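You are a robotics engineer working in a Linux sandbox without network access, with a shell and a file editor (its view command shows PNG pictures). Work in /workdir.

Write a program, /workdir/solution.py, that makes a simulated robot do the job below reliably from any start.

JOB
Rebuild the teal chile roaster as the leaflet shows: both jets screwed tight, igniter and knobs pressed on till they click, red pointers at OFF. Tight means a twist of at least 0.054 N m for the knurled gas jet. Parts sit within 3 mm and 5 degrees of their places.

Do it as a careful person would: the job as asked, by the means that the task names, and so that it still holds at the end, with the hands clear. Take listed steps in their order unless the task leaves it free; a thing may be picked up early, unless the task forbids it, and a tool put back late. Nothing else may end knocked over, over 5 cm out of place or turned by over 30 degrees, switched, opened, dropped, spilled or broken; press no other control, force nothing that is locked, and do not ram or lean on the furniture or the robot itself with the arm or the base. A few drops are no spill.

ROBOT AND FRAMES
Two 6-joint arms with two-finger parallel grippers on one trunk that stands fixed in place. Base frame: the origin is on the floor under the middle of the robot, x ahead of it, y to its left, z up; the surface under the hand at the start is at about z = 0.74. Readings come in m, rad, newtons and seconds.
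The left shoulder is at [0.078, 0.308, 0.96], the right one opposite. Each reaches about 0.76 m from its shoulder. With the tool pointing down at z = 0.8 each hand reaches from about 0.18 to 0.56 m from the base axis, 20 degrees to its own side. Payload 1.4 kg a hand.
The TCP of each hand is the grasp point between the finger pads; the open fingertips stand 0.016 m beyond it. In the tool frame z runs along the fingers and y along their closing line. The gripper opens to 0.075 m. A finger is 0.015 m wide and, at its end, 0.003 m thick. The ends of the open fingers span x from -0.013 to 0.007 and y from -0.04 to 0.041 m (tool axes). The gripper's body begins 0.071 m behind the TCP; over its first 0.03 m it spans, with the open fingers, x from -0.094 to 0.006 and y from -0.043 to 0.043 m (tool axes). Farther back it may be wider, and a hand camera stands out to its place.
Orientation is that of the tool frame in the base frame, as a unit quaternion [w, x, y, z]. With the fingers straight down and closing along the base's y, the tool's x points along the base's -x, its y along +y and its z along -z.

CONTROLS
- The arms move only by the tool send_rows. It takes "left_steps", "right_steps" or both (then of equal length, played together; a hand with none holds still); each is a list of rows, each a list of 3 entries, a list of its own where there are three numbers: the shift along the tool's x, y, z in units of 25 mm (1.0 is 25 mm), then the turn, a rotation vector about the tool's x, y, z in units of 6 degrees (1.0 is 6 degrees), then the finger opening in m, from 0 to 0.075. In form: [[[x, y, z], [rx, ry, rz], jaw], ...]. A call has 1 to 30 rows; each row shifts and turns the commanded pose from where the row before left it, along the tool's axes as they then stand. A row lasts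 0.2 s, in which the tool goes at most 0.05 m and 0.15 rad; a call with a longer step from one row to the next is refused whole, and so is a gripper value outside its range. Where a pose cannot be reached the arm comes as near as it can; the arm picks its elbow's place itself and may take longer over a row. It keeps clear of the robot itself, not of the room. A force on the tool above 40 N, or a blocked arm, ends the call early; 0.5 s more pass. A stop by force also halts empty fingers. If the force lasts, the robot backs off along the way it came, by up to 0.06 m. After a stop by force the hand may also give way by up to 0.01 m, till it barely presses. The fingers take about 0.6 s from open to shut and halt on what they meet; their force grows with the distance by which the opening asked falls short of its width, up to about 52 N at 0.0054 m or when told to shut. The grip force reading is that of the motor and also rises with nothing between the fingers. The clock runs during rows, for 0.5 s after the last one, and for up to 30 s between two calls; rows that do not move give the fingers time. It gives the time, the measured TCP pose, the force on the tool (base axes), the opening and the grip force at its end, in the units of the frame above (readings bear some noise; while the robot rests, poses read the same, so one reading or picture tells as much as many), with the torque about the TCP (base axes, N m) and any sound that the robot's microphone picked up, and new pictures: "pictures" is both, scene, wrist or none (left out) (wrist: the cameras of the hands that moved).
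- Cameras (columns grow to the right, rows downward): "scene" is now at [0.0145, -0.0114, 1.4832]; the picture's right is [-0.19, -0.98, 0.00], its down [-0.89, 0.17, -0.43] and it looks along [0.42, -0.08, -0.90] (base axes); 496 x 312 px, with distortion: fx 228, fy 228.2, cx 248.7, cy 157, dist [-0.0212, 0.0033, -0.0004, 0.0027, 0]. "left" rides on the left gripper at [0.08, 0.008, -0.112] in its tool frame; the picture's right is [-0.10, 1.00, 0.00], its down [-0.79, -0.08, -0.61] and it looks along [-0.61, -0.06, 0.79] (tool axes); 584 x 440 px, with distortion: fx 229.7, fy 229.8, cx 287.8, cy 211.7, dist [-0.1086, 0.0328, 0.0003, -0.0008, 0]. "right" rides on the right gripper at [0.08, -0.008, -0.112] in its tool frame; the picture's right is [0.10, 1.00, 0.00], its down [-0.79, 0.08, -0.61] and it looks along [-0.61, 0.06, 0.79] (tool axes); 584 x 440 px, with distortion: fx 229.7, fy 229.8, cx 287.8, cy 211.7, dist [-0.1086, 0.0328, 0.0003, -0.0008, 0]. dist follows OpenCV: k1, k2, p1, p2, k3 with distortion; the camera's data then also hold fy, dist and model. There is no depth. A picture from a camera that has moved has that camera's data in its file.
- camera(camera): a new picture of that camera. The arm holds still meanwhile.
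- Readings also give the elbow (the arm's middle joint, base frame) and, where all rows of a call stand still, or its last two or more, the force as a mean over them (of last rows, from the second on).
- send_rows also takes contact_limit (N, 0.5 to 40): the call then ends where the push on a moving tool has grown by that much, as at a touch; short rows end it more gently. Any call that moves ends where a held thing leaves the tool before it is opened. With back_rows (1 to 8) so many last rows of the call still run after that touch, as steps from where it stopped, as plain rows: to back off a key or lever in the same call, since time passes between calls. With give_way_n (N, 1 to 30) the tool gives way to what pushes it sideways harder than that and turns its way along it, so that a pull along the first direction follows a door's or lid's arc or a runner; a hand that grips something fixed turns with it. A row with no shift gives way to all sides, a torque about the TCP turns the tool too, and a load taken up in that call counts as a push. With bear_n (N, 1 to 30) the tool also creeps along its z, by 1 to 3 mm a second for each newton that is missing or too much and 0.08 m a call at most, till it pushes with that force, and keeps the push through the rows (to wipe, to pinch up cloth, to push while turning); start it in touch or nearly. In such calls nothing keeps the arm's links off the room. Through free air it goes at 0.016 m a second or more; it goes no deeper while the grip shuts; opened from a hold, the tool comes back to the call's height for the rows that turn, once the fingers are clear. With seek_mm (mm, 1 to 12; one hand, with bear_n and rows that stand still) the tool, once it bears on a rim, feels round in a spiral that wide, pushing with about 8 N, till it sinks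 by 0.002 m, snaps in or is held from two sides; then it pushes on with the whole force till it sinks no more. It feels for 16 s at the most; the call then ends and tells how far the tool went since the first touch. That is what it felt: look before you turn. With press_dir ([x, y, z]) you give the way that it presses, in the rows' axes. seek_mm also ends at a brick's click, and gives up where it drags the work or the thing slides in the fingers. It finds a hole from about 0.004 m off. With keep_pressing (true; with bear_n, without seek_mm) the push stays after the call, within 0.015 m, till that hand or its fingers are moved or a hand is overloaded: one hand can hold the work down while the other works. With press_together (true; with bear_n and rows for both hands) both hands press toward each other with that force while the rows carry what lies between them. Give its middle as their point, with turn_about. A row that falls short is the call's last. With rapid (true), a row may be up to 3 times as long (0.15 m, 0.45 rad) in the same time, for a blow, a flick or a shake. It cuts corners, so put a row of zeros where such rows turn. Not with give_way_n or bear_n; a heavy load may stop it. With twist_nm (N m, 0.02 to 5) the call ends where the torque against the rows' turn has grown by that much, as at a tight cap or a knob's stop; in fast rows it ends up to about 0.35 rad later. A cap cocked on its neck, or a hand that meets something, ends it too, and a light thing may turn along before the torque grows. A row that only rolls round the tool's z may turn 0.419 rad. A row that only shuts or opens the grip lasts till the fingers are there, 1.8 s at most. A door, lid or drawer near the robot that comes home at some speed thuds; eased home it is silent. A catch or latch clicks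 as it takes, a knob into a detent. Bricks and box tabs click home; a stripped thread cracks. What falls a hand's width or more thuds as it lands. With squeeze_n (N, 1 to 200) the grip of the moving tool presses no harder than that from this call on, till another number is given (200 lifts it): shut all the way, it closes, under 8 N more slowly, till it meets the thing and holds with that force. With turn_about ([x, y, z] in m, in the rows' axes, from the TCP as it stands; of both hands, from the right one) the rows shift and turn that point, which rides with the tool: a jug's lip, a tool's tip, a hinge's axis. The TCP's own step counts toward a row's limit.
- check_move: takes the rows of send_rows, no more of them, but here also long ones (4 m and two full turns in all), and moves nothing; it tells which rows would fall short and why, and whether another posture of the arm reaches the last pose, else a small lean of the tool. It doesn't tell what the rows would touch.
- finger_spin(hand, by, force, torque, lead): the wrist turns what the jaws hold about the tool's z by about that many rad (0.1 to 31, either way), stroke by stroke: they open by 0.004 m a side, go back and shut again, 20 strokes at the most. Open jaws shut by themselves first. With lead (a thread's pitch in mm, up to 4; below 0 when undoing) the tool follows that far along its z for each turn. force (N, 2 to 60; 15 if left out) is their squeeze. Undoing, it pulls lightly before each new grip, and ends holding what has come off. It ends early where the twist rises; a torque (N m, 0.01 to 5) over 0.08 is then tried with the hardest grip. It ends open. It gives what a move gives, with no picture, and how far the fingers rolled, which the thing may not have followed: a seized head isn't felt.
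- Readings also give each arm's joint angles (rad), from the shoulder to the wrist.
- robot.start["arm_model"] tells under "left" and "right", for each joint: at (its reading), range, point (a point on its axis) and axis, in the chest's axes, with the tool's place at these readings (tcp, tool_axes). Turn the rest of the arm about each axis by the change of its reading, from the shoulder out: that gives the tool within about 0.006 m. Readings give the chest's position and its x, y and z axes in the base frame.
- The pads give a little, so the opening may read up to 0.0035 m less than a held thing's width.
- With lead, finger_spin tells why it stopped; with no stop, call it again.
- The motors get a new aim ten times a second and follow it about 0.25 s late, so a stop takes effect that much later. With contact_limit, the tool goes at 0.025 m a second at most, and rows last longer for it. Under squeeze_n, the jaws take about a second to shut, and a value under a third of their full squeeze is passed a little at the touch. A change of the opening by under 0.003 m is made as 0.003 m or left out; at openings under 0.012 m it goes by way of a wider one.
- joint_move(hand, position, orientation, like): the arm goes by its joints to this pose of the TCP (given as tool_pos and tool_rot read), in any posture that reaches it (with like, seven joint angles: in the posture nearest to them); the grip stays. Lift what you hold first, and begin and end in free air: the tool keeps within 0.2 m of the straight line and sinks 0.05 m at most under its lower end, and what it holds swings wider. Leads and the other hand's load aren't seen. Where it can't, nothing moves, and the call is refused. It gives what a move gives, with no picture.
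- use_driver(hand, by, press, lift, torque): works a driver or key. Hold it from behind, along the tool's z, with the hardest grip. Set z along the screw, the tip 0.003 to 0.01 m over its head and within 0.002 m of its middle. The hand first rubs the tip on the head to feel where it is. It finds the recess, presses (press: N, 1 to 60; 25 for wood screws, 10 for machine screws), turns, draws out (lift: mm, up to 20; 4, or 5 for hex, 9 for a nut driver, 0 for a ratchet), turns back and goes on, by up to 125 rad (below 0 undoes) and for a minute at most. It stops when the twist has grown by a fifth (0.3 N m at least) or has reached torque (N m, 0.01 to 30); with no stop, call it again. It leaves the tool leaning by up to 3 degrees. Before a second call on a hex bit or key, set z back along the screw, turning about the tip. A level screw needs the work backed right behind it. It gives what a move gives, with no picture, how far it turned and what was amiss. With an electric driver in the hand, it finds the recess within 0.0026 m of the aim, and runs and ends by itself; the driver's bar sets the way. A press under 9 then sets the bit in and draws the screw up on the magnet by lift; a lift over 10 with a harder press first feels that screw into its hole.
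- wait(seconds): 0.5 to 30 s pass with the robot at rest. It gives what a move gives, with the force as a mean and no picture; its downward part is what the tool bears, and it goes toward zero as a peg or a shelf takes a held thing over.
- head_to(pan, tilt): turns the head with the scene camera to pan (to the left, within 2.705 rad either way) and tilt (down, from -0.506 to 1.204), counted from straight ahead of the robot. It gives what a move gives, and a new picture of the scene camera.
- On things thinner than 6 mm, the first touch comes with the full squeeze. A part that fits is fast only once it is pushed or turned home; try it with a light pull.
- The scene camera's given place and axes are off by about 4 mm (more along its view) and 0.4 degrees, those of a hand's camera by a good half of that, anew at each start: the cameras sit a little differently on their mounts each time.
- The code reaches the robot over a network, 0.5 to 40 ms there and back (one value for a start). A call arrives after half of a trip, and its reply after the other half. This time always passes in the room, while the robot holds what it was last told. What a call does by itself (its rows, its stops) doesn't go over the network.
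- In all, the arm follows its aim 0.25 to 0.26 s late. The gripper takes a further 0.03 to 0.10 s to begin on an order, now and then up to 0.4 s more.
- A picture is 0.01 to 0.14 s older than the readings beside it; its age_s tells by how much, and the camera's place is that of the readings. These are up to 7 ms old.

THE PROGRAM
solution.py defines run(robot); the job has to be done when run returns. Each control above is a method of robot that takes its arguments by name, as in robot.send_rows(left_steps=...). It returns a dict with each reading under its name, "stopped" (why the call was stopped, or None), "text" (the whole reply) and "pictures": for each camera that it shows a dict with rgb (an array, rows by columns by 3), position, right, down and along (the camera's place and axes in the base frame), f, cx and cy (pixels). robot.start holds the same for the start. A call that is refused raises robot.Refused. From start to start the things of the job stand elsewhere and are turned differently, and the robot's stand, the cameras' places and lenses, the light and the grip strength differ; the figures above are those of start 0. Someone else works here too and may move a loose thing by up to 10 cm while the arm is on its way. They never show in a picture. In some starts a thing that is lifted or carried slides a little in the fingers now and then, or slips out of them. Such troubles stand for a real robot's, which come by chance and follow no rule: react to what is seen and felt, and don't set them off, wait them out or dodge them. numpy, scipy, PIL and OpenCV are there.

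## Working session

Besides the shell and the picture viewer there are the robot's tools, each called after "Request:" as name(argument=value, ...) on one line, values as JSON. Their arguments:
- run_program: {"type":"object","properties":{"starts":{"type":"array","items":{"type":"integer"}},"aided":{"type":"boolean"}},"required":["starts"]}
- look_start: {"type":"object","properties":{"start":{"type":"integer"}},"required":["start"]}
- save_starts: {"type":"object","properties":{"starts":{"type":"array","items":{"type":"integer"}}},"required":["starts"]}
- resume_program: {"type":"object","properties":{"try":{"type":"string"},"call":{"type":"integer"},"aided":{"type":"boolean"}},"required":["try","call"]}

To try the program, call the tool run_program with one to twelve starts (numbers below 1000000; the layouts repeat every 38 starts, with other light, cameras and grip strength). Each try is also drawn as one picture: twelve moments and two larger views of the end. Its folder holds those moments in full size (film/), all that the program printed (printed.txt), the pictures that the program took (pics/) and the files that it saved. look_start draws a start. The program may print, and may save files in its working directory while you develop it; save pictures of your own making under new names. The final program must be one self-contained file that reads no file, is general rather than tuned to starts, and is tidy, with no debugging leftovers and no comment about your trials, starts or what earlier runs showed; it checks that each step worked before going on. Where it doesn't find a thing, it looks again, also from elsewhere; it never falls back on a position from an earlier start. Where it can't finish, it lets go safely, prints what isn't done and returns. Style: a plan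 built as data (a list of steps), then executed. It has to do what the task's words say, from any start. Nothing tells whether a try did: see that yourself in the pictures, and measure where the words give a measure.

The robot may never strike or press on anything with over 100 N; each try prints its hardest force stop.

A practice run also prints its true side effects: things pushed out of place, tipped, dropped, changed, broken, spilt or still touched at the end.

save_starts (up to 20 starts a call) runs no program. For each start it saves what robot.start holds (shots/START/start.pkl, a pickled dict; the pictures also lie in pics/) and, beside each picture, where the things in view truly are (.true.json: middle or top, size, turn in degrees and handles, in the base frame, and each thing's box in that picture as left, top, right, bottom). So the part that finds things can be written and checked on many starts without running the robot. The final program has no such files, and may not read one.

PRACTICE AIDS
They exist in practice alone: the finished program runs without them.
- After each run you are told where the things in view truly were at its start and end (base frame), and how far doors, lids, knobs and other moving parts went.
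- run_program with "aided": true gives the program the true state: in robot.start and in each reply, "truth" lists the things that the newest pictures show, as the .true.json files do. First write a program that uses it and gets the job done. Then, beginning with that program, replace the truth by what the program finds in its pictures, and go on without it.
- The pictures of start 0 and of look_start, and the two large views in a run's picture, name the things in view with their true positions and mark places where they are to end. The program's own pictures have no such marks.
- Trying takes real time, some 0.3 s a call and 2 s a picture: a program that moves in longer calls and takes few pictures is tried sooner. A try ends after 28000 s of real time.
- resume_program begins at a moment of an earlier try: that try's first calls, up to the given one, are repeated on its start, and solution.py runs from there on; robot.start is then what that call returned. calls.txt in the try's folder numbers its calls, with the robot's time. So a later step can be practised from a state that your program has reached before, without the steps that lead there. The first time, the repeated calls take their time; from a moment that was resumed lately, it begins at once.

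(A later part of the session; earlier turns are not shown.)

```bash
cd /workdir/src; cat 10_geometry.py 20_arm.py 30_solids.py
```

```text
import itertools
from contextlib import suppress
from dataclasses import dataclass
from functools import cache, cached_property

import cv2
import numpy as np
from scipy.linalg import block_diag
from scipy.spatial import ConvexHull
from scipy.spatial.transform import Rotation


class Trouble(Exception):
    """A step did not work out."""


class Unseen(Trouble):
    """A thing is out of view."""


class Blocked(Trouble):
    """An arm does not get where it is sent."""


# ---------------------------------------------------------------- geometry
# Lengths are in mm, poses are 4 x 4 matrices, and a twist is a shift and a
# rotation vector in base axes, taken about the pose's own origin.

def frame(p=(0, 0, 0), w=(0, 0, 0)):
    T = np.eye(4)
    T[:3, :3] = cv2.Rodrigues(np.array(w, float))[0]
    T[:3, 3] = p
    return T


def at(x, y, z, yaw=0.0):
    return frame((x, y, z), (0, 0, np.radians(yaw)))


def inv(T):
    return np.linalg.inv(T)


def carry(T, points):
    """Points as one pose, or each of many, carries them."""
    if T.ndim > 2:
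        return points @ T[..., :3, :3].swapaxes(-1, -2) + T[..., None, :3, 3]
    return np.asarray(points, float) @ T[:3, :3].T + T[:3, 3]


def twist(A, B):
    """The twist that takes pose B to pose A."""
    turn = Rotation.from_matrix(A[:3, :3] @ B[:3, :3].T).as_rotvec()
    return np.r_[A[:3, 3] - B[:3, 3], turn]


def nudge(T, d):
    out = frame(w=d[3:]) @ T
    out[..., :3, 3] = T[..., :3, 3] + d[:3]
    return out


def raised(T, height):
    return at(0, 0, height) @ T


def yaw_of(T):
    return np.degrees(np.arctan2(T[1, 0] - T[0, 1], T[0, 0] + T[1, 1]))


def tilt_of(T):
    return np.degrees(np.arccos(np.clip(abs(T[..., 2, 2]), 0, 1)))


def wrap(angle, period=360.0):
    return (angle + period / 2) % period - period / 2


def norm(v):
    return np.linalg.norm(v, axis=-1)


def hand_pose(p, yaw=0.0, lean=0.0, side=0.0):
    """Fingers down at p, turned by yaw, their tips leaning ahead and to the left."""
    down = np.diag([-1.0, 1, -1, 1])
    return (at(*p, yaw) @ frame(w=(np.radians(side), 0, 0))
            @ frame(w=(0, -np.radians(lean), 0)) @ down)


# -------------------------------------------------------------- kinematics

SHOULDER = {"left": np.array([60.0, 300, 960]), "right": np.array([60.0, -300, 960])}
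LINKS = (0.0, 20.0, 264.0, 252.2, 73.9, 0.0)    # along x, before each joint
AXES = np.eye(3)[[2, 1, 1, 1, 2, 0]]
FLANGE = frame((166.4, 0, -44), (0, np.pi / 2, 0))
LOW = np.array([-2.0, -3.0, 0.25, -1.29, -1.5, -2.05])
HIGH = np.array([2.0, 0.45, 2.7, 1.77, 1.5, 2.05])
STIFFNESS = np.array([80e3, 80e3, 80e3, 10e3, 10e3, 10e3])    # N mm / rad


def forward(side, q):
    """Tool pose and Jacobian at the joint angles q."""
    T = frame(SHOULDER[side])
    points, axes = [], []
    for link, axis, angle in zip(LINKS, AXES, q):
        T = T @ frame((link, 0, 0), axis * angle)
        points.append(T[:3, 3])
        axes.append(T[:3, :3] @ axis)
    T = T @ FLANGE
    return T, np.vstack([np.cross(axes, T[:3, 3] - points).T, np.transpose(axes)])


def inverse(side, T, least_bend=0.0):
    """Joint angles for one pose or many.

    A pose that would stretch the elbow beyond least_bend is drawn in toward
    the shoulder at the same height."""
    x, z = T[..., :3, 0], T[..., :3, 2]
    w = T[..., :3, 3] - FLANGE[0, 3] * z + FLANGE[2, 3] * x - SHOULDER[side]
    swing = np.arctan2(w[..., 1], w[..., 0])
    out = np.stack([np.cos(swing), np.sin(swing), 0 * swing], -1)
    down = np.arctan2(-z[..., 2], (z * out).sum(-1))
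    aside = np.arcsin(np.clip(np.cross(out, z)[..., 2], -1, 1))
    k = np.sin(down)[..., None] * out + np.cos(down)[..., None] * [0, 0, 1]
    roll = np.arctan2((x * np.cross(k, z)).sum(-1), -(x * k).sum(-1))
    a, b = LINKS[2:4]
    r = norm(w[..., :2]) - LINKS[1] - LINKS[4] * np.cos(down)
    h = w[..., 2] + LINKS[4] * np.sin(down)
    r = np.minimum(r, np.sqrt(np.maximum(a * a + b * b + 2 * a * b * np.cos(least_bend) - h * h, 1)))
    bend = np.arccos(np.clip((r * r + h * h - a * a - b * b) / (2 * a * b), -1, 1))
    lift = -np.arctan2(h, r) - np.arctan2(b * np.sin(bend), a + b * np.cos(bend))
    return np.stack([swing, lift, bend, down - lift - bend, aside, roll], -1)


def skeleton(side, T):
    """Points along the middle of an arm, from its elbow to its gripper, for one pose or many."""
    q = inverse(side, T)
    swing, slopes = q[..., :1], np.cumsum(q[..., 1:4], -1)
    out, drop = (np.cumsum(LINKS[2:5] * share(slopes), -1) for share in (np.cos, np.sin))
    joints = np.stack([(LINKS[1] + out) * np.cos(swing), (LINKS[1] + out) * np.sin(swing), -drop], -1)
    joints = np.concatenate([SHOULDER[side] + joints, carry(T, np.array([(-35, 0, -55)]))], -2)
    return np.concatenate(np.linspace(joints[..., :-1, :], joints[..., 1:, :], 5), -2)


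# ------------------------------------------------------------------ solids
# A shape is a list of tubes and convex hulls, and a body is a shape and its pose.
# Each solid gives its edges as rows of (point, tangent), points on its surface
# and in its core, its footprint, and the distance at which rays enter it.

def segment(a, b, step):
    a, b = np.array(a, float), np.array(b, float)
    count = max(1, round(norm(b - a) / step))
    share = (np.arange(count)[:, None] + 0.5) / count
    return np.hstack([a + share * (b - a), np.tile((b - a) / norm(b - a), (count, 1))])


def circle(centre, radius, step):
    count = max(8, round(2 * np.pi * radius / step))
    a = (np.arange(count) + 0.5) * 2 * np.pi / count
    c, s, zero = np.cos(a), np.sin(a), 0 * a
    return np.hstack([centre + radius * np.c_[c, s, zero], np.c_[-s, c, zero]])


def outline(corners, step):
    return np.vstack([segment(a, b, step) for a, b in zip(corners, np.roll(corners, -1, 0))])


def carry_edges(T, edges):
    return np.hstack([carry(T, edges[:, :3]), edges[:, 3:6] @ T[:3, :3].T, edges[:, 6:]])


def shadow(points):
    return points[ConvexHull(points[:, :2]).vertices]


class Tube:
    def __init__(self, colour, outer, z0, z1, inner=0.0, pose=np.eye(4)):
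        self.colour, self.outer, self.inner = colour, outer, inner
        self.z0, self.z1, self.pose, self.back = z0, z1, pose, inv(pose)

    def rims(self, step):
        return [circle((0, 0, z), r, step) for r in (self.outer, self.inner) if r
                for z in (self.z0, self.z1)]

    def points(self, step):
        return carry(self.pose, np.vstack(self.rims(step))[:, :3])

    def core(self):
        radius = (self.outer + self.inner) / 2
        heights = np.interp([0.25, 0.5, 0.75], (0, 1), (self.z0, self.z1))
        return carry(self.pose, np.vstack([circle((0, 0, z), radius, 10) for z in heights])[:, :3])

    def footprint(self, pose):
        """The outline from above, and that of the hole if there is one."""
        rims = [carry(pose @ self.pose, rim[:, :3]) for rim in self.rims(3)]
        return [shadow(np.vstack(rims[:2]))] + rims[3:]

    def edges(self, eye, step):
        eye = carry(self.back, eye)
        edges = self.rims(step)
        if norm(eye[:2]) > self.outer:
            half = np.arccos(self.outer / norm(eye[:2]))
            for a in np.arctan2(eye[1], eye[0]) + np.array([half, -half]):
                x, y = self.outer * np.cos(a), self.outer * np.sin(a)
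                edges.append(segment((x, y, self.z0), (x, y, self.z1), step))
        return carry_edges(self.pose, np.vstack(edges))

    def entry(self, eye, rays):
        o, d = carry(self.back, eye), rays @ self.back[:3, :3].T + 1e-9
        a, b = (d[:, :2] ** 2).sum(1), d[:, :2] @ o[:2]

        def within(radius):
            half = np.sqrt(np.maximum(b * b - a * (o[:2] @ o[:2] - radius ** 2), 0))
            return (-b - half) / a, (-b + half) / a

        t0, t1 = (self.z0 - o[2]) / d[:, 2], (self.z1 - o[2]) / d[:, 2]
        enter, leave = within(self.outer)
        enter = np.maximum(enter, np.minimum(t0, t1))
        leave = np.minimum(leave, np.maximum(t0, t1))
        bore_in, bore_out = within(self.inner)
        enter = np.where((enter > bore_in) & (enter < bore_out), bore_out, enter)
        return np.where((enter < leave) & (enter > 0), enter, np.inf)


class Hull:
    def __init__(self, colour, corners):
        self.colour = colour
        hull = ConvexHull(corners)
        self.planes = np.unique(hull.equations.round(6), axis=0)
        self.creases = [hull.points[np.delete(face, k)]
                        for i, face in enumerate(hull.simplices)
                        for k, j in enumerate(hull.neighbors[i])
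                        if i < j and hull.equations[i, :3] @ hull.equations[j, :3] < 0.999]
        self.corners = hull.points[hull.vertices]

    def points(self, step):
        lines = [segment(a, b, step)[:, :3] for a, b in itertools.combinations(self.corners, 2)
                 if (self.planes @ np.r_[(a + b) / 2, 1]).max() > -0.01]
        points = np.vstack([self.corners, *lines])
        _, kept = np.unique((points / step).round(), axis=0, return_index=True)
        return np.vstack([self.corners, points[kept]])

    def core(self):
        middle = self.corners.mean(0)
        points = self.points(np.ptp(self.corners, axis=0).max() / 4) - middle
        return np.vstack([middle + 0.4 * points[::2], middle + 0.85 * points])

    def footprint(self, pose):
        return [shadow(carry(pose, self.corners))]

    def edges(self, eye, step):
        return np.vstack([segment(a, b, step) for a, b in self.creases])

    def entry(self, eye, rays):
        rate = rays @ self.planes[:, :3].T + 1e-12
        t = -(self.planes[:, :3] @ eye + self.planes[:, 3]) / rate
        enter = np.where(rate < 0, t, -np.inf).max(1)
        leave = np.where(rate > 0, t, np.inf).min(1)
        return np.where((enter < leave) & (enter > 0), enter, np.inf)


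def box(colour, xs, ys, zs, pose=np.eye(4)):
    return Hull(colour, carry(pose, list(itertools.product(xs, ys, zs))))


def points_on(shape, step):
    return np.vstack([solid.points(step) for solid in shape])


def cast(bodies, eye, rays):
    """Distance and colour of what each ray meets first among these bodies."""
    depth, colour = np.full(len(rays), np.inf), np.full(len(rays), NOTHING)
    for shape, pose in bodies:
        origin, local = carry(inv(pose), eye), rays @ pose[:3, :3]
        for solid in shape:
            t = solid.entry(origin, local)
            colour[t < depth] = solid.colour
            depth = np.minimum(depth, t)
    return depth, colour


def paint(image, outlines, value, corner, step=1.0):
    """Fill a footprint in an image whose rows run along x and columns along y."""
    cells = [((points[:, :2] - corner) / step * 16)[:, ::-1].round().astype(np.int32)
             for points in outlines]
    return cv2.fillPoly(image, cells, value, shift=4)


TABLE = 740.0


class Relief:
    """The height of everything known, on a grid of one mm."""

    CORNER, SIZE = np.array([0, -800]), np.array([1000, 1600])

    def __init__(self, bodies):
        self.maps = {0: np.full(self.SIZE, TABLE, np.float32)}
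        layers = [(carry(pose, solid.points(30))[:, 2].max(), solid.footprint(pose))
                  for shape, pose in bodies for solid in shape]
        for top, outlines in sorted(layers, key=lambda layer: layer[0]):
            paint(self.maps[0], outlines, max(TABLE, top), self.CORNER)

    def height(self, points, margin=0):
        """The greatest height within a margin around each point."""
        if margin not in self.maps:
            kernel = cv2.getStructuringElement(cv2.MORPH_ELLIPSE if margin < 10 else cv2.MORPH_RECT,
                                               (2 * margin + 1,) * 2)
            self.maps[margin] = cv2.dilate(self.maps[0], kernel)
        cells = np.clip(points[..., :2] - self.CORNER + 0.5, 0, self.SIZE - 1).astype(int)
        return self.maps[margin][cells[..., 0], cells[..., 1]]

    def clearance(self, poses, points, margin):
        """By how much the points stay above everything, at one pose or at each of many."""
        points = carry(poses, points)
        return (points[..., 2] - self.height(points, margin)).min(-1)
```

```bash
cd /workdir/src; cat 70_arm.py 82_route.py 90_plan.py 95_run.py
```

```text
# ------------------------------------------------------------------ an arm

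TRAVEL_HEIGHT = 845.0    # nothing of the hand or its load goes lower between two places
EASY_BEND = 0.85         # an elbow that is bent less reads badly and may stall
TRUNK = (170, 860)       # the hand is kept ahead of this x or above this z
DITHER = np.outer([1, -0.85, 0.7, -0.55, 0.4, -0.25, 0.1, 0], [12, 16, -16, 16, 16, 16]) / 1000


class Arm:
    """Moves one arm between true poses, through its joint angles."""

    def __init__(self, robot, side, calibration):
        self.robot, self.side, self.calibration = robot, side, calibration
        self.take(robot.start)
        self.mount = inv(forward(side, self.q)[0]) @ camera_pose(robot.start["pictures"][side])
        self.lens_shift = np.zeros(3)
        self.command = self.q     # the joint angles last asked for
        self.bias = np.zeros(6)   # by how much they lead the readings at rest
        self.jaw = 75.0           # the opening asked for
        self.load = None          # the part in the hand
        self.hold = None          # the grip that holds it
        self.held = np.eye(4)     # its pose in the tool frame
        self.weight = 0.0         # how much of it the arm bears
        self.adrift = False       # whether rows fell short, which leaves the command unknown
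        self.clicks = 0
        self.failures = []        # poses of the hand that did not work

    def take(self, reply):
        read = frame(1000 * np.array(reply[self.side + "_tool_pos"]))
        w, x, y, z = reply[self.side + "_tool_rot"]
        read[:3, :3] = Rotation.from_quat([x, y, z, w]).as_matrix()
        self.reply, self.q = reply, inverse(self.side, read)
        self.width = 1000 * reply[self.side + "_width"]

    @property
    def pose(self):
        return self.calibration.pose(self.side, self.q)

    def heading(self, point):
        return np.degrees(np.arctan2(*(point - SHOULDER[self.side])[1::-1]))

    def angles(self, poses, least_bend=LOW[2]):
        return self.calibration.angles(self.side, poses, least_bend)

    def strain(self, poses):
        """A cost for each pose that grows near the arm's limits and is infinite beyond them."""
        q = self.angles(poses, 0.0)
        margin = np.minimum(q - LOW, HIGH - q).min(-1)
        bend = np.minimum(q[..., 2], inverse(self.side, poses)[..., 2])
        room = (carry(poses, HAND_CORNERS)[..., ::2] - TRUNK).max(-1).min(-1)
        cost = (100 * np.maximum(0, 1.05 - bend) ** 2 + 300 * np.maximum(0, 0.22 - margin) ** 2
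                + 0.1 * np.maximum(0, 25 - room) ** 2 + 20 * np.maximum(0, -2.0 - q[..., 1]))
        return np.where((margin > 0.03) & (bend > LOW[2]) & (room > 5), cost, np.inf)

    def aim(self, pose, force=(0, 0, 0), least_bend=LOW[2]):
        """The joint angles to ask for, for the hand to carry its load at a pose and push so."""
        q = np.clip(self.angles(pose, least_bend), LOW, HIGH)
        lift = np.array([0, 0, self.weight])
        wrench = np.r_[lift + force, np.cross(pose[:3, :3] @ self.held[:3, 3], lift)]
        return q + self.bias + forward(self.side, q)[1].T @ wrench / STIFFNESS

    def play(self, path, **options):
        """Send one row for each set of joint angles."""
        path = np.clip(path, LOW - 0.03, HIGH + 0.01)
        for piece in np.split(path, range(30, len(path), 30)):
            poses = np.array([forward(self.side, q)[0] for q in (self.command, *piece)])
            steps = inv(poses[:-1]) @ poses[1:]
            turns = Rotation.from_matrix(steps[:, :3, :3]).as_rotvec(degrees=True)
            rows = [[shift.tolist(), turn.tolist(), self.jaw / 1000]
                    for shift, turn in zip(steps[:, :3, 3] / 25, turns / 6)]
            self.take(self.robot.send_rows(**{self.side + "_steps": rows}, **options))
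            self.command = self.q if self.reply["stopped"] else piece[-1]
            self.clicks += any(sound in self.reply["text"] for sound in ("snap", "click"))
            self.adrift |= "out of reach" in self.reply["text"]
            if why := self.reply["stopped"]:
                raise (Blocked if "blocked" in why else Trouble)(f"the {self.side} arm stopped: {why}")
        if self.adrift:
            self.anchor()

    def anchor(self):
        """Command the pose where the hand is."""
        position, orientation, like = (self.reply[f"{self.side}_{name}"]
                                       for name in ("tool_pos", "tool_rot", "joint angles"))
        self.command = self.q
        with suppress(self.robot.Refused):
            self.take(self.robot.joint_move(hand=self.side, position=position, orientation=orientation, like=like))
            self.adrift = False

    def paced(self, path, pace):
        """Rows through these joint angles at up to so many mm a row, easing in and out."""
        path = np.array([self.command, *path])
        poses = [forward(self.side, q)[0] for q in path]
        steps = np.array([twist(b, a) for a, b in zip(poses, poses[1:])])
        costs = np.max([norm(steps[:, :3]), 320 * norm(steps[:, 3:]),
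                        250 * abs(np.diff(path, axis=0)).max(1)], 0) / pace
        marks = np.r_[0, np.cumsum(costs + 1e-6)]
        count = int(np.ceil(marks[-1])) + 2
        speeds = np.minimum(1, np.minimum(np.arange(count), np.arange(count)[::-1]) * 0.4 + 0.3)
        times = np.cumsum(speeds) / speeds.sum() * marks[-1]
        return np.transpose([np.interp(times, marks, joint) for joint in path.T])

    def follow(self, path, pace=40.0):
        self.play(self.paced(path, pace))

    def straight(self, start, end):
        """Joint angles along a line. Where it rises, the elbow is not stretched further."""
        lower = min(start, end, key=lambda pose: pose[2, 3])
        upright = norm(twist(end, start)[:2]) < 3
        least_bend = min(EASY_BEND, self.angles(lower)[2] - 0.15) if upright else 0
        step = twist(end, start)
        count = int(max(norm(step[:3]) / 15, norm(step[3:]) / 0.06)) + 1
        return [self.aim(nudge(start, step * k / count), least_bend=max(LOW[2], least_bend))
                for k in range(1, count + 1)]

    def line(self, pose, pace=25.0):
        self.follow(self.straight(self.pose, pose), pace)

    def outline(self):
        """Points on the hand and its load, in the tool frame. The load may turn between the pads."""
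        load = [carry(pivoted(self.held, angle), self.load.kind.surface) for angle in (-25, 0, 25) if self.load]
        return np.vstack([*hand_points(round(self.width)), *load])

    def airspace(self):
        """A shape over the wrist and forearm, which the other hand has to keep out of."""
        elbow = 1000 * np.array(self.reply[self.side + "_elbow"])
        corners = np.vstack([carry(self.pose, HAND_BODY[1].corners), circle(elbow, 40, 30)[:, :3]])
        return [Hull(FINGER, np.vstack([corners, corners + (0, 0, 500)]))]

    def travel(self, pose, relief):
        """Go straight up, across above everything on the way, and straight down to the pose."""
        points, floor = self.outline(), TRAVEL_HEIGHT

        def aloft(T):
            return raised(T, max(0, floor - carry(T, points)[:, 2].min()))

        def eased(T):
            return self.calibration.pose(self.side, self.angles(aloft(T), EASY_BEND))

        for floor in np.arange(floor, 1000, 12):
            q0, q1 = self.angles(eased(self.pose)), self.angles(eased(pose))
            across = np.array([eased(self.calibration.pose(self.side, q))
                               for q in np.linspace(q0, q1, int(abs(q1 - q0).max() / 0.05) + 2)])
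            if relief.clearance(across, points, 22).min() > 20:
                break
        self.follow(self.straight(self.pose, aloft(self.pose)) + [self.aim(T) for T in across]
                    + self.straight(aloft(pose), pose))

    def shake(self, q, size=1.0):
        """Ask for these joint angles, and shake the joints' friction off."""
        lead = self.paced([q], 20)[:-1] if abs(q - self.command).max() > 0.025 else []
        self.play([*lead, *q + size * DITHER])

    def settle(self, pose, within=0.6, tries=4, point=(0, 0, 0)):
        """Correct until a point of the hand is in place."""
        for k in range(tries):
            self.shake(self.aim(pose))
            lag = np.clip(self.angles(pose), LOW, HIGH) - self.q
            self.bias = np.clip(self.bias + (0.5 if k else 0.8) * lag, -0.08, 0.08)
            error = carry(pose, point) - carry(self.pose, point)
            if norm(error[:2]) < within and abs(error[2]) < 2 * within:
                break

    def relax(self):
        """Stop pushing and carrying, so that the arm does not spring when it lets go."""
        self.weight = 0.0
        self.follow([self.q + self.bias], 20)

    def grip(self, opening, **options):
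        self.jaw = float(np.clip(opening, 0, 75))
        self.play([self.command], **options)

    def shoot(self, bodies):
        picture = self.robot.camera(camera=self.side)["pictures"][self.side]
        self.q = inverse(self.side, camera_pose(picture) @ inv(self.mount))
        self.calibration.moved_to(self.side, self.q)
        shot = Shot(picture, None)
        self.locate(shot, bodies)
        return shot

    def locate(self, shot, bodies):
        """Give a shot the camera's pose and the bodies in view, as they are known by now."""
        hand = self.pose
        shot.pose = hand @ frame(self.lens_shift) @ self.mount
        shot.bodies = [(hand_shape(round(self.width)), hand), *bodies]

    def spread_at(self, point):
        """The covariance with which the camera tells the pose of a thing at this point."""
        return self.calibration.spread(self.calibration.sensitivity(self.side, self.q, point))


# ----------------------------------------------------- planning the grasps

EXTRA_MOVE = 25.0    # the cost of setting a part down once more
CRAMPED, HOPELESS = 80.0, 200.0


def hand_costs(arm, poses, opening, relief):
    """What it costs to bring the open hand down to each of these poses."""
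    lean = np.degrees(np.arccos(np.clip(-poses[..., 2, 2], -1, 1)))
    gaze = np.degrees(np.arccos(np.clip(poses[..., 2, :3] @ (0.54, 0, -0.84), -1, 1)))
    cost = (arm.strain(poses) + 0.5 * np.minimum(arm.strain(drawn_back(poses, 25)), 100)
            + 0.15 * lean + 0.3 * np.maximum(0, gaze - 80))
    for pose in arm.failures:
        cost += np.interp(norm(carry(poses, HAND_CORNERS) - carry(pose, HAND_CORNERS)).max(-1), (20, 45), (30, 0))
    near = (cost < np.inf) & (lean < 74)
    tips, rest = hand_points(opening)
    for points, margin, room, price in ((tips, 1, 1.5, 100), (tips, 2, 0, 2), (tips, 4, 0, 0.5),
                                        (rest, 4, 3, 30), (rest, 9, 15, 0.5)):
        lack = np.maximum(0, room - relief.clearance(poses[near], points, margin))
        cost[near] += price * np.minimum(lack, 10)
    return np.where(near, cost, np.inf)


class Route:
    """The cheapest way of a part to its seat, if need be with a new grasp on the way."""

    def __init__(self, bench, part, step):
        self.part, self.kind, self.arm = part, part.kind, bench.carrier
        self.relief = bench.relief(without=part)
        self.ways = list(itertools.product(bench.arms, self.kind.grips))
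        self.stations = [bench.roaster @ step.seat]
        self.solve()
        if self.cost > EXTRA_MOVE + 10:
            self.stations += self.spare_seats(bench) + self.spare_places(bench)
            self.solve()

    def spare_seats(self, bench):
        others = [other.pose for other in bench.loose if other is not self.part]
        return [seat @ at(0, 0, 0, turn) for seat in bench.free_seats(self.kind)
                if all(norm((seat - pose)[:3, 3]) > 20 for pose in others)
                for turn in self.kind.spare_turns]

    def spare_places(self, bench):
        """Poses on bare table near the robot."""
        radius, rest = self.kind.radius, self.kind.rest_like(self.part.pose)
        places = grid((380, 0), (160, 420), 20).reshape(-1, 3) + (0, 0, TABLE)
        places = places[(self.relief.height(places, radius + 25) == TABLE) & (places[:, 0] > 180 + radius)]
        if len(places) == 0 or rest is None:
            return []
        crowding = sum(self.relief.height(places, radius + more) > TABLE for more in (50, 80))
        merit = -abs(places[:, 0] - 300) - abs(abs(places[:, 1]) - 200) / 2 - 60 * crowding
        return [frame(places[k]) @ attitude for k in best_apart(places, merit, 120, 5)
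                for attitude in headings(rest, self.kind.symmetry, 30)]

    def costs(self, arm, grip, pose, grasps, relief):
        """Rows for the part's equal turns, and columns for the grasps."""
        return grip.risk + hand_costs(arm, pose @ self.kind.turns[:, None] @ grasps, grip.opening, relief)

    def solve(self):
        """Find what it costs to go on from each station, and from that the best next move."""
        tables = [np.array([self.costs(arm, grip, station, grip.poses, self.relief).min(0)
                            for station in self.stations]) for arm, grip in self.ways]
        onward = np.r_[0, np.full(len(self.stations) - 1, np.inf)]
        for _ in range(4):
            after = [(1.5 * table + onward[:, None]).min(0) for table in tables]
            again = np.min([(table + then).min(1) for table, then in zip(tables, after)], 0)
            onward = np.minimum(onward, again + EXTRA_MOVE)
        if self.arm and self.arm.load:
            self.choose_station(onward)
        else:
            self.choose_grasp(after)

    def choose_grasp(self, after):
        options = []
        for (arm, grip), then in zip(self.ways, after):
            cost = self.costs(arm, grip, self.part.pose, grip.poses, self.relief) + then
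            turn, grasp = np.unravel_index(cost.argmin(), cost.shape)
            options.append((cost.min(), arm, grip, self.kind.turns[turn] @ grip.poses[grasp]))
        self.cost, self.arm, self.grip, self.grasp = min(options, key=lambda option: option[0])

    def choose_station(self, onward):
        """Where to set the part down as it now sits in the hand, and at which of its equal turns."""
        cost = np.array([self.costs(self.arm, self.arm.hold, station, inv(self.arm.held)[None], self.relief)
                         for station in self.stations])[..., 0] * 1.5 + onward[:, None]
        station, turn = np.unravel_index(cost.argmin(), cost.shape)
        self.cost, self.final = cost.min(), station == 0
        self.station = self.stations[station] @ self.kind.turns[turn]


RAKE = Grip(np.array([at(-gap, 0, 7) @ frame(w=(0, np.radians(tilt), 0)) @ pinch((9, 0, 0), yaw, lean)
                      for gap in (3, 5, 7) for tilt in (0, 10) for yaw in (90, 270) for lean in (-15, 0, 15, 30)]),
            0, 18)


def plan_rake(bench, part):
    """Cost, arm, first pose and pull of the best way to roll a lying part to where it can be taken."""
    kind, relief, options = part.kind, bench.relief(without=part), []
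    middle = carry(part.pose, kind.shape[0].core().mean(0))
    ground = at(*middle[:2], middle[2] - kind.radius, yaw_of(part.pose @ inv(ALONG_X)))
    for arm, heading in itertools.product(bench.arms, (60, 75, 90, 105, 120, 240, 255, 270, 285, 300)):
        way = (ground @ at(0, 0, 0, heading))[:3, 0]
        starts = np.vstack([ground @ at(x, 0, 0, heading) @ RAKE.poses for x in (-6, 0, 6)])
        lead = np.tile(carry(RAKE.poses, PADS[:3, 3][None])[:, 0, 0], 3)
        first = hand_costs(arm, starts, RAKE.opening, relief) + 3 * lead + 0.1 * abs(heading % 180 - 90)
        worst = 0
        for length in (8, 13, 20, 30, 42) if first.min() < 2 * HOPELESS else ():
            pull = frame(length * way)
            worst = np.maximum(worst, hand_costs(arm, pull @ starts, RAKE.opening, relief))
            cost = first + worst + min(
                hand_costs(arm, pull @ part.pose @ grip.poses, grip.opening, relief).min() for grip in kind.grips)
            options.append((cost.min() - 0.1 * length, arm, starts[cost.argmin()], pull))
    return min(options, key=lambda option: option[0], default=(np.inf, None, None, None))


# ---------------------------------------------------------------- the plan

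@dataclass(eq=False)
class Step:
    name: str
    kind: Kind
    seat: np.ndarray
    fasten: object = None


def slot(angle):
    return at(0, 0, 0, angle) @ at(101.65, 0, 1, 180)


PLAN = [
    Step("screw in the left gas jet", JET, at(*STUDS[0], 3), screw),
    Step("screw in the right gas jet", JET, at(*STUDS[1], 3), screw),
    Step("press in the igniter", IGNITER, at(*SOCKET, 2), press),
    Step("set the burner body over the jets", BURNER, at(0, 0, 0)),
    Step("set on the large flame ring", LARGE_RING, at(0, 0, 24)),
    Step("set on the large flame cover", LARGE_COVER, at(0, 0, 32)),
    Step("set on the small flame ring", SMALL_RING, at(0, 0, 36)),
    Step("set on the small flame cover", SMALL_COVER, at(0, 0, 44)),
    Step("put in the back left pan support", SUPPORT, slot(45)),
    Step("put in the back right pan support", SUPPORT, slot(315)),
    Step("put in the front left pan support", SUPPORT, slot(135)),
    Step("put in the front right pan support", SUPPORT, slot(225)),
    Step("press on the left knob", KNOB, at(*STEMS[0], 3), press),
    Step("press on the right knob", KNOB, at(*STEMS[1], 3), press),
    Step("lay the screen on the supports", SCREEN, at(0, 0, 70.5, -90)),
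]


# ---------------------------------------------------------- doing the plan

PATIENCE = 10    # troubles that one piece of work may meet


def get_bearings(bench):
    bench.find_landmarks()
    for arm in bench.arms:
        bench.place_lens(arm)
        bench.survey_roaster(arm)


def seat_part(bench, step):
    for _ in range(12):
        (deliver if bench.carrier else fetch)(bench, step)
        if step in bench.fitted:
            return
    raise Trouble(f"the {step.kind.name} does not get nearer to its seat")


def recover(bench, trouble):
    """After a trouble: stop pushing, see what the hands still hold, and lift them clear."""
    for arm in bench.arms:
        arm.bias = np.zeros(6)
        if arm.pose[2, 3] > 930 and not arm.load:
            continue
        arm.relax()
        if arm.load and not arm.hold.fits(arm.width):
            bench.last_place[arm.load.kind], arm.load = np.r_[arm.pose[:2, 3], TABLE + 30], None
        arm.weight = arm.load.kind.weight if arm.load else 0.0
        if not arm.load and arm.jaw == 0:
            arm.grip(arm.width + 12)
        arm.line((raised if arm.load else drawn_back)(arm.pose, 30))
    if isinstance(trouble, Unseen):
        bench.survey_roaster(bench.carrier or bench.nearer_arm(bench.roaster[:3, 3]))


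def persist(bench, work, *arguments):
    """Do a piece of work, and after a trouble go on with it from where things then stand."""
    trouble = None
    for _ in range(PATIENCE):
        try:
            if trouble:
                recover(bench, trouble)
            return work(bench, *arguments)
        except (Trouble, bench.robot.Refused) as error:
            note("TROUBLE", str(error))
            trouble = error
    raise Trouble(str(trouble))


def stand_back(bench):
    """Put back what a hand still holds, and take both hands out of the way."""
    if bench.carrier:
        put(bench, bench.carrier, inv(bench.roaster) @ bench.carrier.load.pose)
    for arm in bench.arms:
        bench.park(arm)


def run(robot):
    bench, todo = Bench(robot), list(PLAN)
    try:
        for work in (get_bearings, bring_roaster, Bench.survey_parts):
            persist(bench, work)
        for step in PLAN:
            persist(bench, seat_part, step)
            if step.fasten:
                persist(bench, step.fasten, step)
            todo.remove(step)
    except Trouble as trouble:
        print(f"Stopped, because {trouble}. Not done:", *(step.name for step in todo), sep="\n- ")
    try:
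        persist(bench, stand_back)
    except Trouble as trouble:
        print(f"The hands are not out of the way, because {trouble}.")
```

```bash
cd /workdir/src; cat 84_skills.py
```

```text
# --------------------------------------------------------- moving the parts

# Where to try around a seat, in units of its play, along and across the camera's view.
HOPS = [(0, 0), (1.2, 0), (-1.2, 0), (0.6, 1), (-0.6, -1), (0.6, -1), (-0.6, 1),
        (0, 0), (2.4, 0), (-2.4, 0), (1.8, 1), (-1.8, -1), (1.8, -1), (-1.8, 1), (0, 2), (0, -2)]


def clear_height(grip, grasp, top):
    """By how much the fingers have to rise from a grasp to be clear of what they straddle."""
    return top + 9 - carry(grasp, hand_points(grip.opening)[0])[:, 2].min()


def top_of(kind, pose):
    return carry(pose, kind.surface)[:, 2].max()


def hover(bench, arm, grip, pose):
    """Bring the open hand to rest at a pose above a grasp, and take a picture."""
    arm.jaw = grip.opening
    bench.move(arm, pose)
    arm.settle(pose, tries=1)
    return bench.shoot(arm)


def reach_down(arm, grasp, height):
    """Bring the open hand down to a grasp from that height."""
    if norm((drawn_back(grasp, height) - arm.pose)[:2, 3]) > 2:
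        arm.settle(drawn_back(grasp, height), 1.5, 2, PADS[:3, 3])
    arm.line(grasp)
    arm.settle(grasp, 0.8, 3, PADS[:3, 3])
    note("reached", twist(arm.pose, grasp))
    if arm.pose[2, 3] > grasp[2, 3] + 4:
        arm.failures.append(grasp)
        raise Trouble("something is in the fingers' way")


def close_on(arm, grip, grasp, height):
    """Go down to a grasp and take hold. Gives the pose of the still open hand."""
    reach_down(arm, grasp, height)
    reached = arm.pose
    arm.grip(0, squeeze_n=grip.squeeze)
    note("gripped", arm.width, grip.width, twist(arm.pose, grasp))
    if not grip.fits(arm.width):
        arm.failures.append(grasp)
        raise Trouble("the fingers did not close on the part")
    return reached


def let_go(arm, grip, height):
    arm.relax()
    arm.grip(grip.opening)
    arm.load = None
    arm.line(drawn_back(arm.pose, height))


def approach(bench, arm, part, grip, grasp):
    """Measure a part anew from above a grasp on it. Gives the hand's pose for it and the height."""
    planned = part.pose @ grasp
    height = clear_height(grip, planned, top_of(part.kind, part.pose))
    pose = bench.remeasure(arm, hover(bench, arm, grip, drawn_back(planned, height)), part).pose @ grasp
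    moved = twist(pose, planned)
    if part not in bench.loose or norm(moved[:3]) > 12 or norm(moved[3:]) > 0.25:
        raise Trouble(f"the {part.kind.name} is not where it was")
    return pose, height


def pick(bench, route):
    arm, part, grip = route.arm, route.part, route.grip
    grasp, height = approach(bench, arm, part, grip, route.grasp)
    bench.forget(part)
    reached = close_on(arm, grip, grasp, height)
    # The fingers square the part up between them, but not along their faces.
    offset = twist(inv(reached @ PADS) @ grasp @ PADS, np.eye(4)) * (1, 0, 1, 0, 1, 0)
    arm.load, arm.hold, arm.weight = part, grip, part.kind.weight
    arm.held = PADS @ nudge(np.eye(4), offset) @ inv(route.grasp @ PADS)
    arm.line(raised(arm.pose, part.kind.lift + 10))


def rake(bench, part):
    """Roll a lying part out into the open, with one fingertip behind it and the other ahead."""
    cost, arm, start, pull = plan_rake(bench, part)
    note("rake", cost, start, pull)
    if cost > 2 * HOPELESS:
        bench.forget(part)
        raise Trouble(f"no finger gets behind the {part.kind.name}")
    start, height = approach(bench, arm, part, RAKE, inv(part.pose) @ start)
    reach_down(arm, start, height)
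    arm.line(pull @ start, 4)
    arm.settle(pull @ start, tries=1)
    part.pose = pull @ part.pose
    arm.line(raised(arm.pose, height + 10))
    bench.remeasure(arm, bench.shoot(arm), part)


def fetch(bench, step):
    """Take up the part for a step that is easiest to bring to its seat, or first set it free."""
    route = min((Route(bench, part, step) for part in bench.search(step.kind)),
                key=lambda route: route.cost)
    note("route", route.cost, route.arm.side, route.part.pose, route.part.pose @ route.grasp)
    if route.cost > CRAMPED and tilt_of(route.part.pose) > 80 and step.kind in (JET, IGNITER):
        rake(bench, route.part)
    elif route.cost < HOPELESS:
        pick(bench, route)
    else:
        bench.forget(route.part)
        raise Trouble(f"the {step.kind.name} lies where no hand can take it")


def fit_load(arm, shot, slides, turns, reaches):
    """Fit the part in a hand to a picture. It may have moved between the pads by about so much."""
    def fit(held, start=None):
        lever = np.eye(6)
        lever[:3, 3:] = np.cross(np.eye(3), (held - PADS)[:3, 3]).T
        lever = np.kron(np.eye(2), arm.pose[:3, :3]) @ lever * np.r_[slides, np.radians(turns)]
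        return fit_edges(shot, kind, arm.pose @ held, lever @ lever.T, reaches, start)

    kind, before = arm.load.kind, arm.held
    best = best_nearby(lambda start: fit(before, start), arm.pose @ before)
    if best.score < 0.55 and kind in (SUPPORT, SCREEN):
        swung = max((fit(pivoted(before, angle)) for angle in range(-48, 49, 6)), key=lambda fit: fit.score)
        best = swung if swung.score > best.score + 0.1 else best
    note("load " + kind.name, shot, kind, best, twist(inv(arm.pose) @ best.pose, arm.held))
    if best.score > 0.4:
        arm.held = inv(arm.pose) @ best.pose
    if norm(twist(arm.held, before)[3:]) > 0.2:
        raise Trouble(f"the {kind.name} has turned in the fingers")


def watch_load(bench, arm, distance, *fitting):
    """Fit an arm's load to a picture that the other hand takes from the side, if it can."""
    watcher, load = bench.other(arm), arm.pose @ arm.held
    face = load[:3, 1] if arm.load.kind is SUPPORT else np.array([0, 1, 0])
    face = face * np.sign(face @ (0.3, np.sign(SHOULDER[arm.side][1]), 0))
    with suppress(Unseen):
        shot = bench.look(watcher, load[:3, 3], distance, face + (0.2, 0, -0.9))
        bench.park(watcher)
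        if shot.landmarks:
            fit_load(arm, shot, *fitting)


def measure_load(bench, arm):
    """Fit the part in the hand. Its own camera sees a support edge on, and little of the screen."""
    shot, kind = bench.shoot(arm), arm.load.kind
    if not arm.hold.fits(arm.width):
        raise Trouble(f"the {kind.name} is no longer in the hand")
    if kind is SUPPORT:
        watch_load(bench, arm, 240, (3, 0.1, 3), (0.1, 3, 0.1), (6, 4, 3, 2, 2))
    else:
        fit_load(arm, shot, (2, 0.7, 1.2), (1.5, 3, 2), (9, 6, 4, 3, 2, 2))
    if kind is SCREEN and (arm.pose @ arm.held - arm.pose)[1, 3] * np.sign(SHOULDER[arm.side][1]) < -50:
        watch_load(bench, arm, 270, (3, 3, 3), (3, 3, 2), (12, 9, 6, 4, 3, 2, 2))
    return shot


def take_aim(bench, arm, pose, aside):
    """Bring the load to a pose, measuring it so far to the side of there. Gives a picture from there."""
    spot = min((pose @ at(0, y, 0) for y in (aside, -aside)), key=arm.strain)
    if arm.load.kind is SCREEN:
        # It may swing down on the way, so it is looked at while that still does no harm.
        bench.move(arm, raised(spot, 80))
        arm.play([arm.command])
        measure_load(bench, arm)
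        arm.line(spot)
    else:
        bench.move(arm, spot)
    arm.settle(spot, tries=1)
    shot = measure_load(bench, arm)
    if aside:
        arm.settle(pose, tries=1)
        return bench.shoot(arm)
    return shot


def lower(arm, pose):
    """Shake the load down while it sinks, and lean on it a little. Gives the height where it stays."""
    def height():
        return (arm.pose @ arm.held - pose @ arm.held)[2, 3]

    for push, low in ((0, 2), (2.5, 0)):
        before = np.inf
        while low < height() < before - 1.5:
            before = height()
            arm.shake(arm.aim(raised(pose, max(0, before - 5)), (0, 0, -push)), 0.6)
        arm.weight = 0.0
    return height()


def put(bench, arm, station):
    """Set the load down at a pose in the roaster's frame. If it rests too high, try around there."""
    def hand(height=0.0, shift=(0, 0)):
        return at(*shift, height) @ bench.roaster @ station @ inv(arm.held)

    part, kind, depths = arm.load, arm.load.kind, []
    on_roaster = station[2, 3] > -20
    for hop in HOPS:
        if hop == (0, 0):
            shot = take_aim(bench, arm, hand(kind.lift + 8), kind.aside * on_roaster)
        if on_roaster and ROASTER not in shot.landmarks and not bench.surveyed:
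            raise Unseen("the roaster is not where it was")
        ahead = (hand() @ arm.held - shot.pose)[:2, 3]
        shift = kind.play * np.array([ahead, ahead[::-1] * (-1, 1)]).T @ hop / norm(ahead)
        arm.settle(hand(kind.lift, shift), 0.5, 4, arm.held[:3, 3])
        note("poised", bench, arm, station, shift)
        if kind is SCREEN:
            arm.settle(hand(), 0.5, 4, arm.held[:3, 3])    # nothing guides it, so it is steered all the way
            note("lowered", bench, arm, station, 0.0)
            break
        depths.append(lower(arm, hand(0, shift)))
        note("lowered", bench, arm, station, depths[-1])
        if not on_roaster or depths[-1] < max(0.55 * kind.rim, max(depths) - 0.7 * kind.rim):
            break
        arm.weight = kind.weight
        arm.line(hand(kind.lift + 6, shift))
    else:
        arm.failures.append(hand())
        raise Trouble(f"the {kind.name} does not go into its seat")
    part.pose = arm.pose @ arm.held
    let_go(arm, arm.hold, clear_height(arm.hold, arm.pose, top_of(kind, part.pose)))
    bench.loose.append(part)
    return part


def confirm(bench, arm, step, part):
    """Look whether a part sits on its seat, and book it so."""
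    pose = bench.inspect(arm, step.kind, inv(bench.roaster) @ part.pose)
    if pose is None:
        bench.forget(part)
        raise Trouble(f"the {step.kind.name} is not on its seat")
    off, turn = (pose - step.seat)[:3, 3], wrap(yaw_of(inv(step.seat) @ pose), step.kind.symmetry)
    note("confirm", off, tilt_of(pose), turn)
    part.pose = bench.roaster @ pose
    # At first the part is asked to sit well inside the 3 mm, since this measure has its own error.
    if (norm(off[:2]) > min(3.0, 2.2 + 0.25 * bench.rejected.count(step)) or tilt_of(pose) > step.kind.lean
            or abs(off[2]) > max(3, 0.4 * step.kind.rim) or (abs(turn) > 4.2 and step.kind.symmetry != ROUND)):
        bench.rejected.append(step)
        raise Trouble(f"the {step.kind.name} does not sit right")
    bench.loose.remove(part)
    bench.fitted.append(step)


def deliver(bench, step):
    """Bring the part in the hand to its seat, or to where a hand can take it better."""
    arm = bench.carrier
    route = Route(bench, arm.load, step)
    note("station", route.cost, route.final, route.station)
    station = route.station if route.cost < 2 * HOPELESS else arm.load.pose
    part = put(bench, arm, inv(bench.roaster) @ station)
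    if route.final and station is route.station:
        confirm(bench, arm, step, part)
    else:
        part.pose = bench.rest(part.kind, part.pose)[0]


# ----------------------------------------------------- fastening the parts

SWING = 109.0    # degrees that the wrist rolls to either side


def take_seated(bench, arm, grip, grasp, top):
    """Take hold of something on the roaster, by a grasp and below a top in the roaster's frame."""
    height = clear_height(grip, grasp, top)
    shot = hover(bench, arm, grip, raised(bench.roaster @ grasp, height))
    if ROASTER not in shot.landmarks and not bench.surveyed:
        raise Unseen("the roaster is not where it was")
    close_on(arm, grip, bench.roaster @ grasp, height)
    return height


def screw(bench, step):
    """Screw a jet down in strokes of the wrist, until it holds against three fresh grips running."""
    def grasp(yaw):
        point = carry(bench.roaster @ step.seat, (0, 0, max(0.5, 3 - turned / 360)))
        return pinch(point, arm.heading(point) + yaw)

    def roll(start, angle):
        """Turn clockwise. Gives the twist in N m, as the motor and the joint's lag tell it."""
        arm.play([arm.aim(grasp(yaw)) for yaw in np.linspace(start, start - angle, angle // 8 + 2)[1:]])
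        lag = (arm.command - arm.bias - arm.q)[5]
        return (arm.reply[arm.side + "_torque"][2] + lag * STIFFNESS[5] / 1000) / 2

    def regrip(yaw):
        """Open, roll back if the wrist is near its limit, and close again."""
        arm.relax()
        arm.grip(grip.opening)
        if yaw < 31 - SWING:
            arm.follow([arm.aim(grasp(back)) for back in np.linspace(yaw, SWING, 20)], 46)
            yaw = SWING
        arm.settle(grasp(yaw), 1.2, 2)
        arm.grip(0, squeeze_n=grip.squeeze)
        if not grip.fits(arm.width):
            raise Trouble("the fingers did not close on the jet")
        return yaw

    grip, turned, holds, last_hold = Grip(None, 13.7, 23, 30), 0, 0, 0
    arm = bench.nearer_arm(carry(bench.roaster, step.seat[:3, 3]))
    take_seated(bench, arm, grip, inv(bench.roaster) @ grasp(-20), top_of(JET, step.seat))
    arm.grip(grip.opening)
    idle, yaw = np.mean([roll(start, 20) for start in (-20, -40, -60)]), -80
    while holds < 3:
        if turned > 1700:
            raise Trouble("the jet does not get tight")
        if yaw < 31 - SWING or (holds and last_hold == turned):
            yaw = regrip(yaw)
        angle = 31 if 45 < turned < 1000 and not holds else 8
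        effort = roll(yaw, angle) - idle
        yaw, turned = yaw - angle, turned + angle
        if effort > 0.1:
            holds, last_hold = holds + 1, turned
        elif turned > last_hold + 32:
            holds = 0
        note("screw", turned, effort, idle, arm.width, twist(arm.pose, grasp(yaw)))
    let_go(arm, grip, 25)


def press(bench, step):
    """Push a part home, harder and harder until it clicks."""
    grip, relief = step.kind.grips[-1], bench.relief(without=step)
    grasps = (step.seat @ step.kind.turns[:, None] @ grip.poses).reshape(-1, 4, 4)
    costs = np.array([hand_costs(arm, bench.roaster @ grasps, grip.opening, relief) for arm in bench.arms])
    side, best = np.unravel_index(costs.argmin(), costs.shape)
    arm = bench.arms[side]
    note("press", costs.min(), arm.side, bench.roaster @ grasps[best])
    height = take_seated(bench, arm, grip, grasps[best], top_of(step.kind, step.seat))
    pose, clicks = arm.pose, arm.clicks
    for force in range(8, 37, 4):
        arm.follow([arm.aim(pose, (0, 0, -force))], 15)
        arm.play([arm.command] * 2)
        note("push", force, twist(arm.pose, pose), arm.clicks - clicks)
        if arm.clicks > clicks:
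            return let_go(arm, grip, height)
    raise Trouble(f"the {step.kind.name} does not click")


# ------------------------------------------------------ sliding the roaster

STRETCH = 12.0    # by so much the arm gives before the roaster follows


def drag(arm, shift):
    """Pull what the hand holds along the table, building up the force that it takes."""
    goal, force = frame(shift) @ arm.pose, 9.0
    for _ in range(14):
        left = (goal - arm.pose)[:3, 3] * (1, 1, 0)
        if left @ shift < 8 * norm(shift):
            break
        way = left / norm(left)
        pose = frame(-way * max(0, norm(left) - 20)) @ goal
        with suppress(Blocked):
            arm.follow([arm.aim(pose, way * force + (0, 0, 6))], 15)
        force = np.clip(force + 0.15 * (pose - arm.pose)[:3, 3] @ way, 0, 17)
    note("drag", arm.pose, twist(arm.pose, goal), force, arm.width)


def towing_grasp(bench, arm):
    """A grasp on a fitting on the roaster's middle line, within reach and with room for the pull."""
    sign = -np.sign(SHOULDER[arm.side][1])
    point, yaw, grip = min([((*SOCKET, 1.0), 45 * sign, Grip(None, 18.8, 33)),
                            ((42.6, 0, 0.5), wrap(yaw_of(bench.roaster), 180) + 90 * sign, Grip(None, 4.8, 19))],
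                           key=lambda hold: abs(carry(bench.roaster, hold[0])[0] - 480))
    grasps = pinches(carry(bench.roaster, point), [yaw], range(0, 50, 3))
    cost = arm.strain(grasps) + arm.strain(raised(grasps, 20)) + 0.5 * tilt_of(grasps)
    if cost.min() == np.inf:
        raise Trouble("the roaster is out of reach")
    return grip, inv(bench.roaster) @ grasps[cost.argmin()]


def bring_roaster(bench):
    """Slide the roaster straight in, to where upright hands can work on it."""
    arm = bench.nearer_arm(bench.roaster[:3, 3])
    lane = carry(bench.roaster, (-32, 0, 0))[1]
    goal = 345 if abs(yaw_of(bench.roaster)) < 90 else 320
    for _ in range(6):
        if bench.roaster[0, 3] < goal + 18:
            return
        grip, grasp = towing_grasp(bench, arm)
        take_seated(bench, arm, grip, grasp, 9)
        start = arm.pose
        try:
            drag(arm, np.array([max(-100, goal - bench.roaster[0, 3]) - STRETCH,
                                np.clip(lane - start[1, 3], -10, 10), 0]))
            arm.relax()
        finally:
            bench.calibration.put(ROASTER, frame((arm.pose - start)[:3, 3]) @ bench.roaster, 6, 3)
        let_go(arm, grip, 35)
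        if ROASTER not in bench.shoot(arm).landmarks:
            bench.survey_roaster(arm)
    raise Trouble("the roaster does not come within reach")
```

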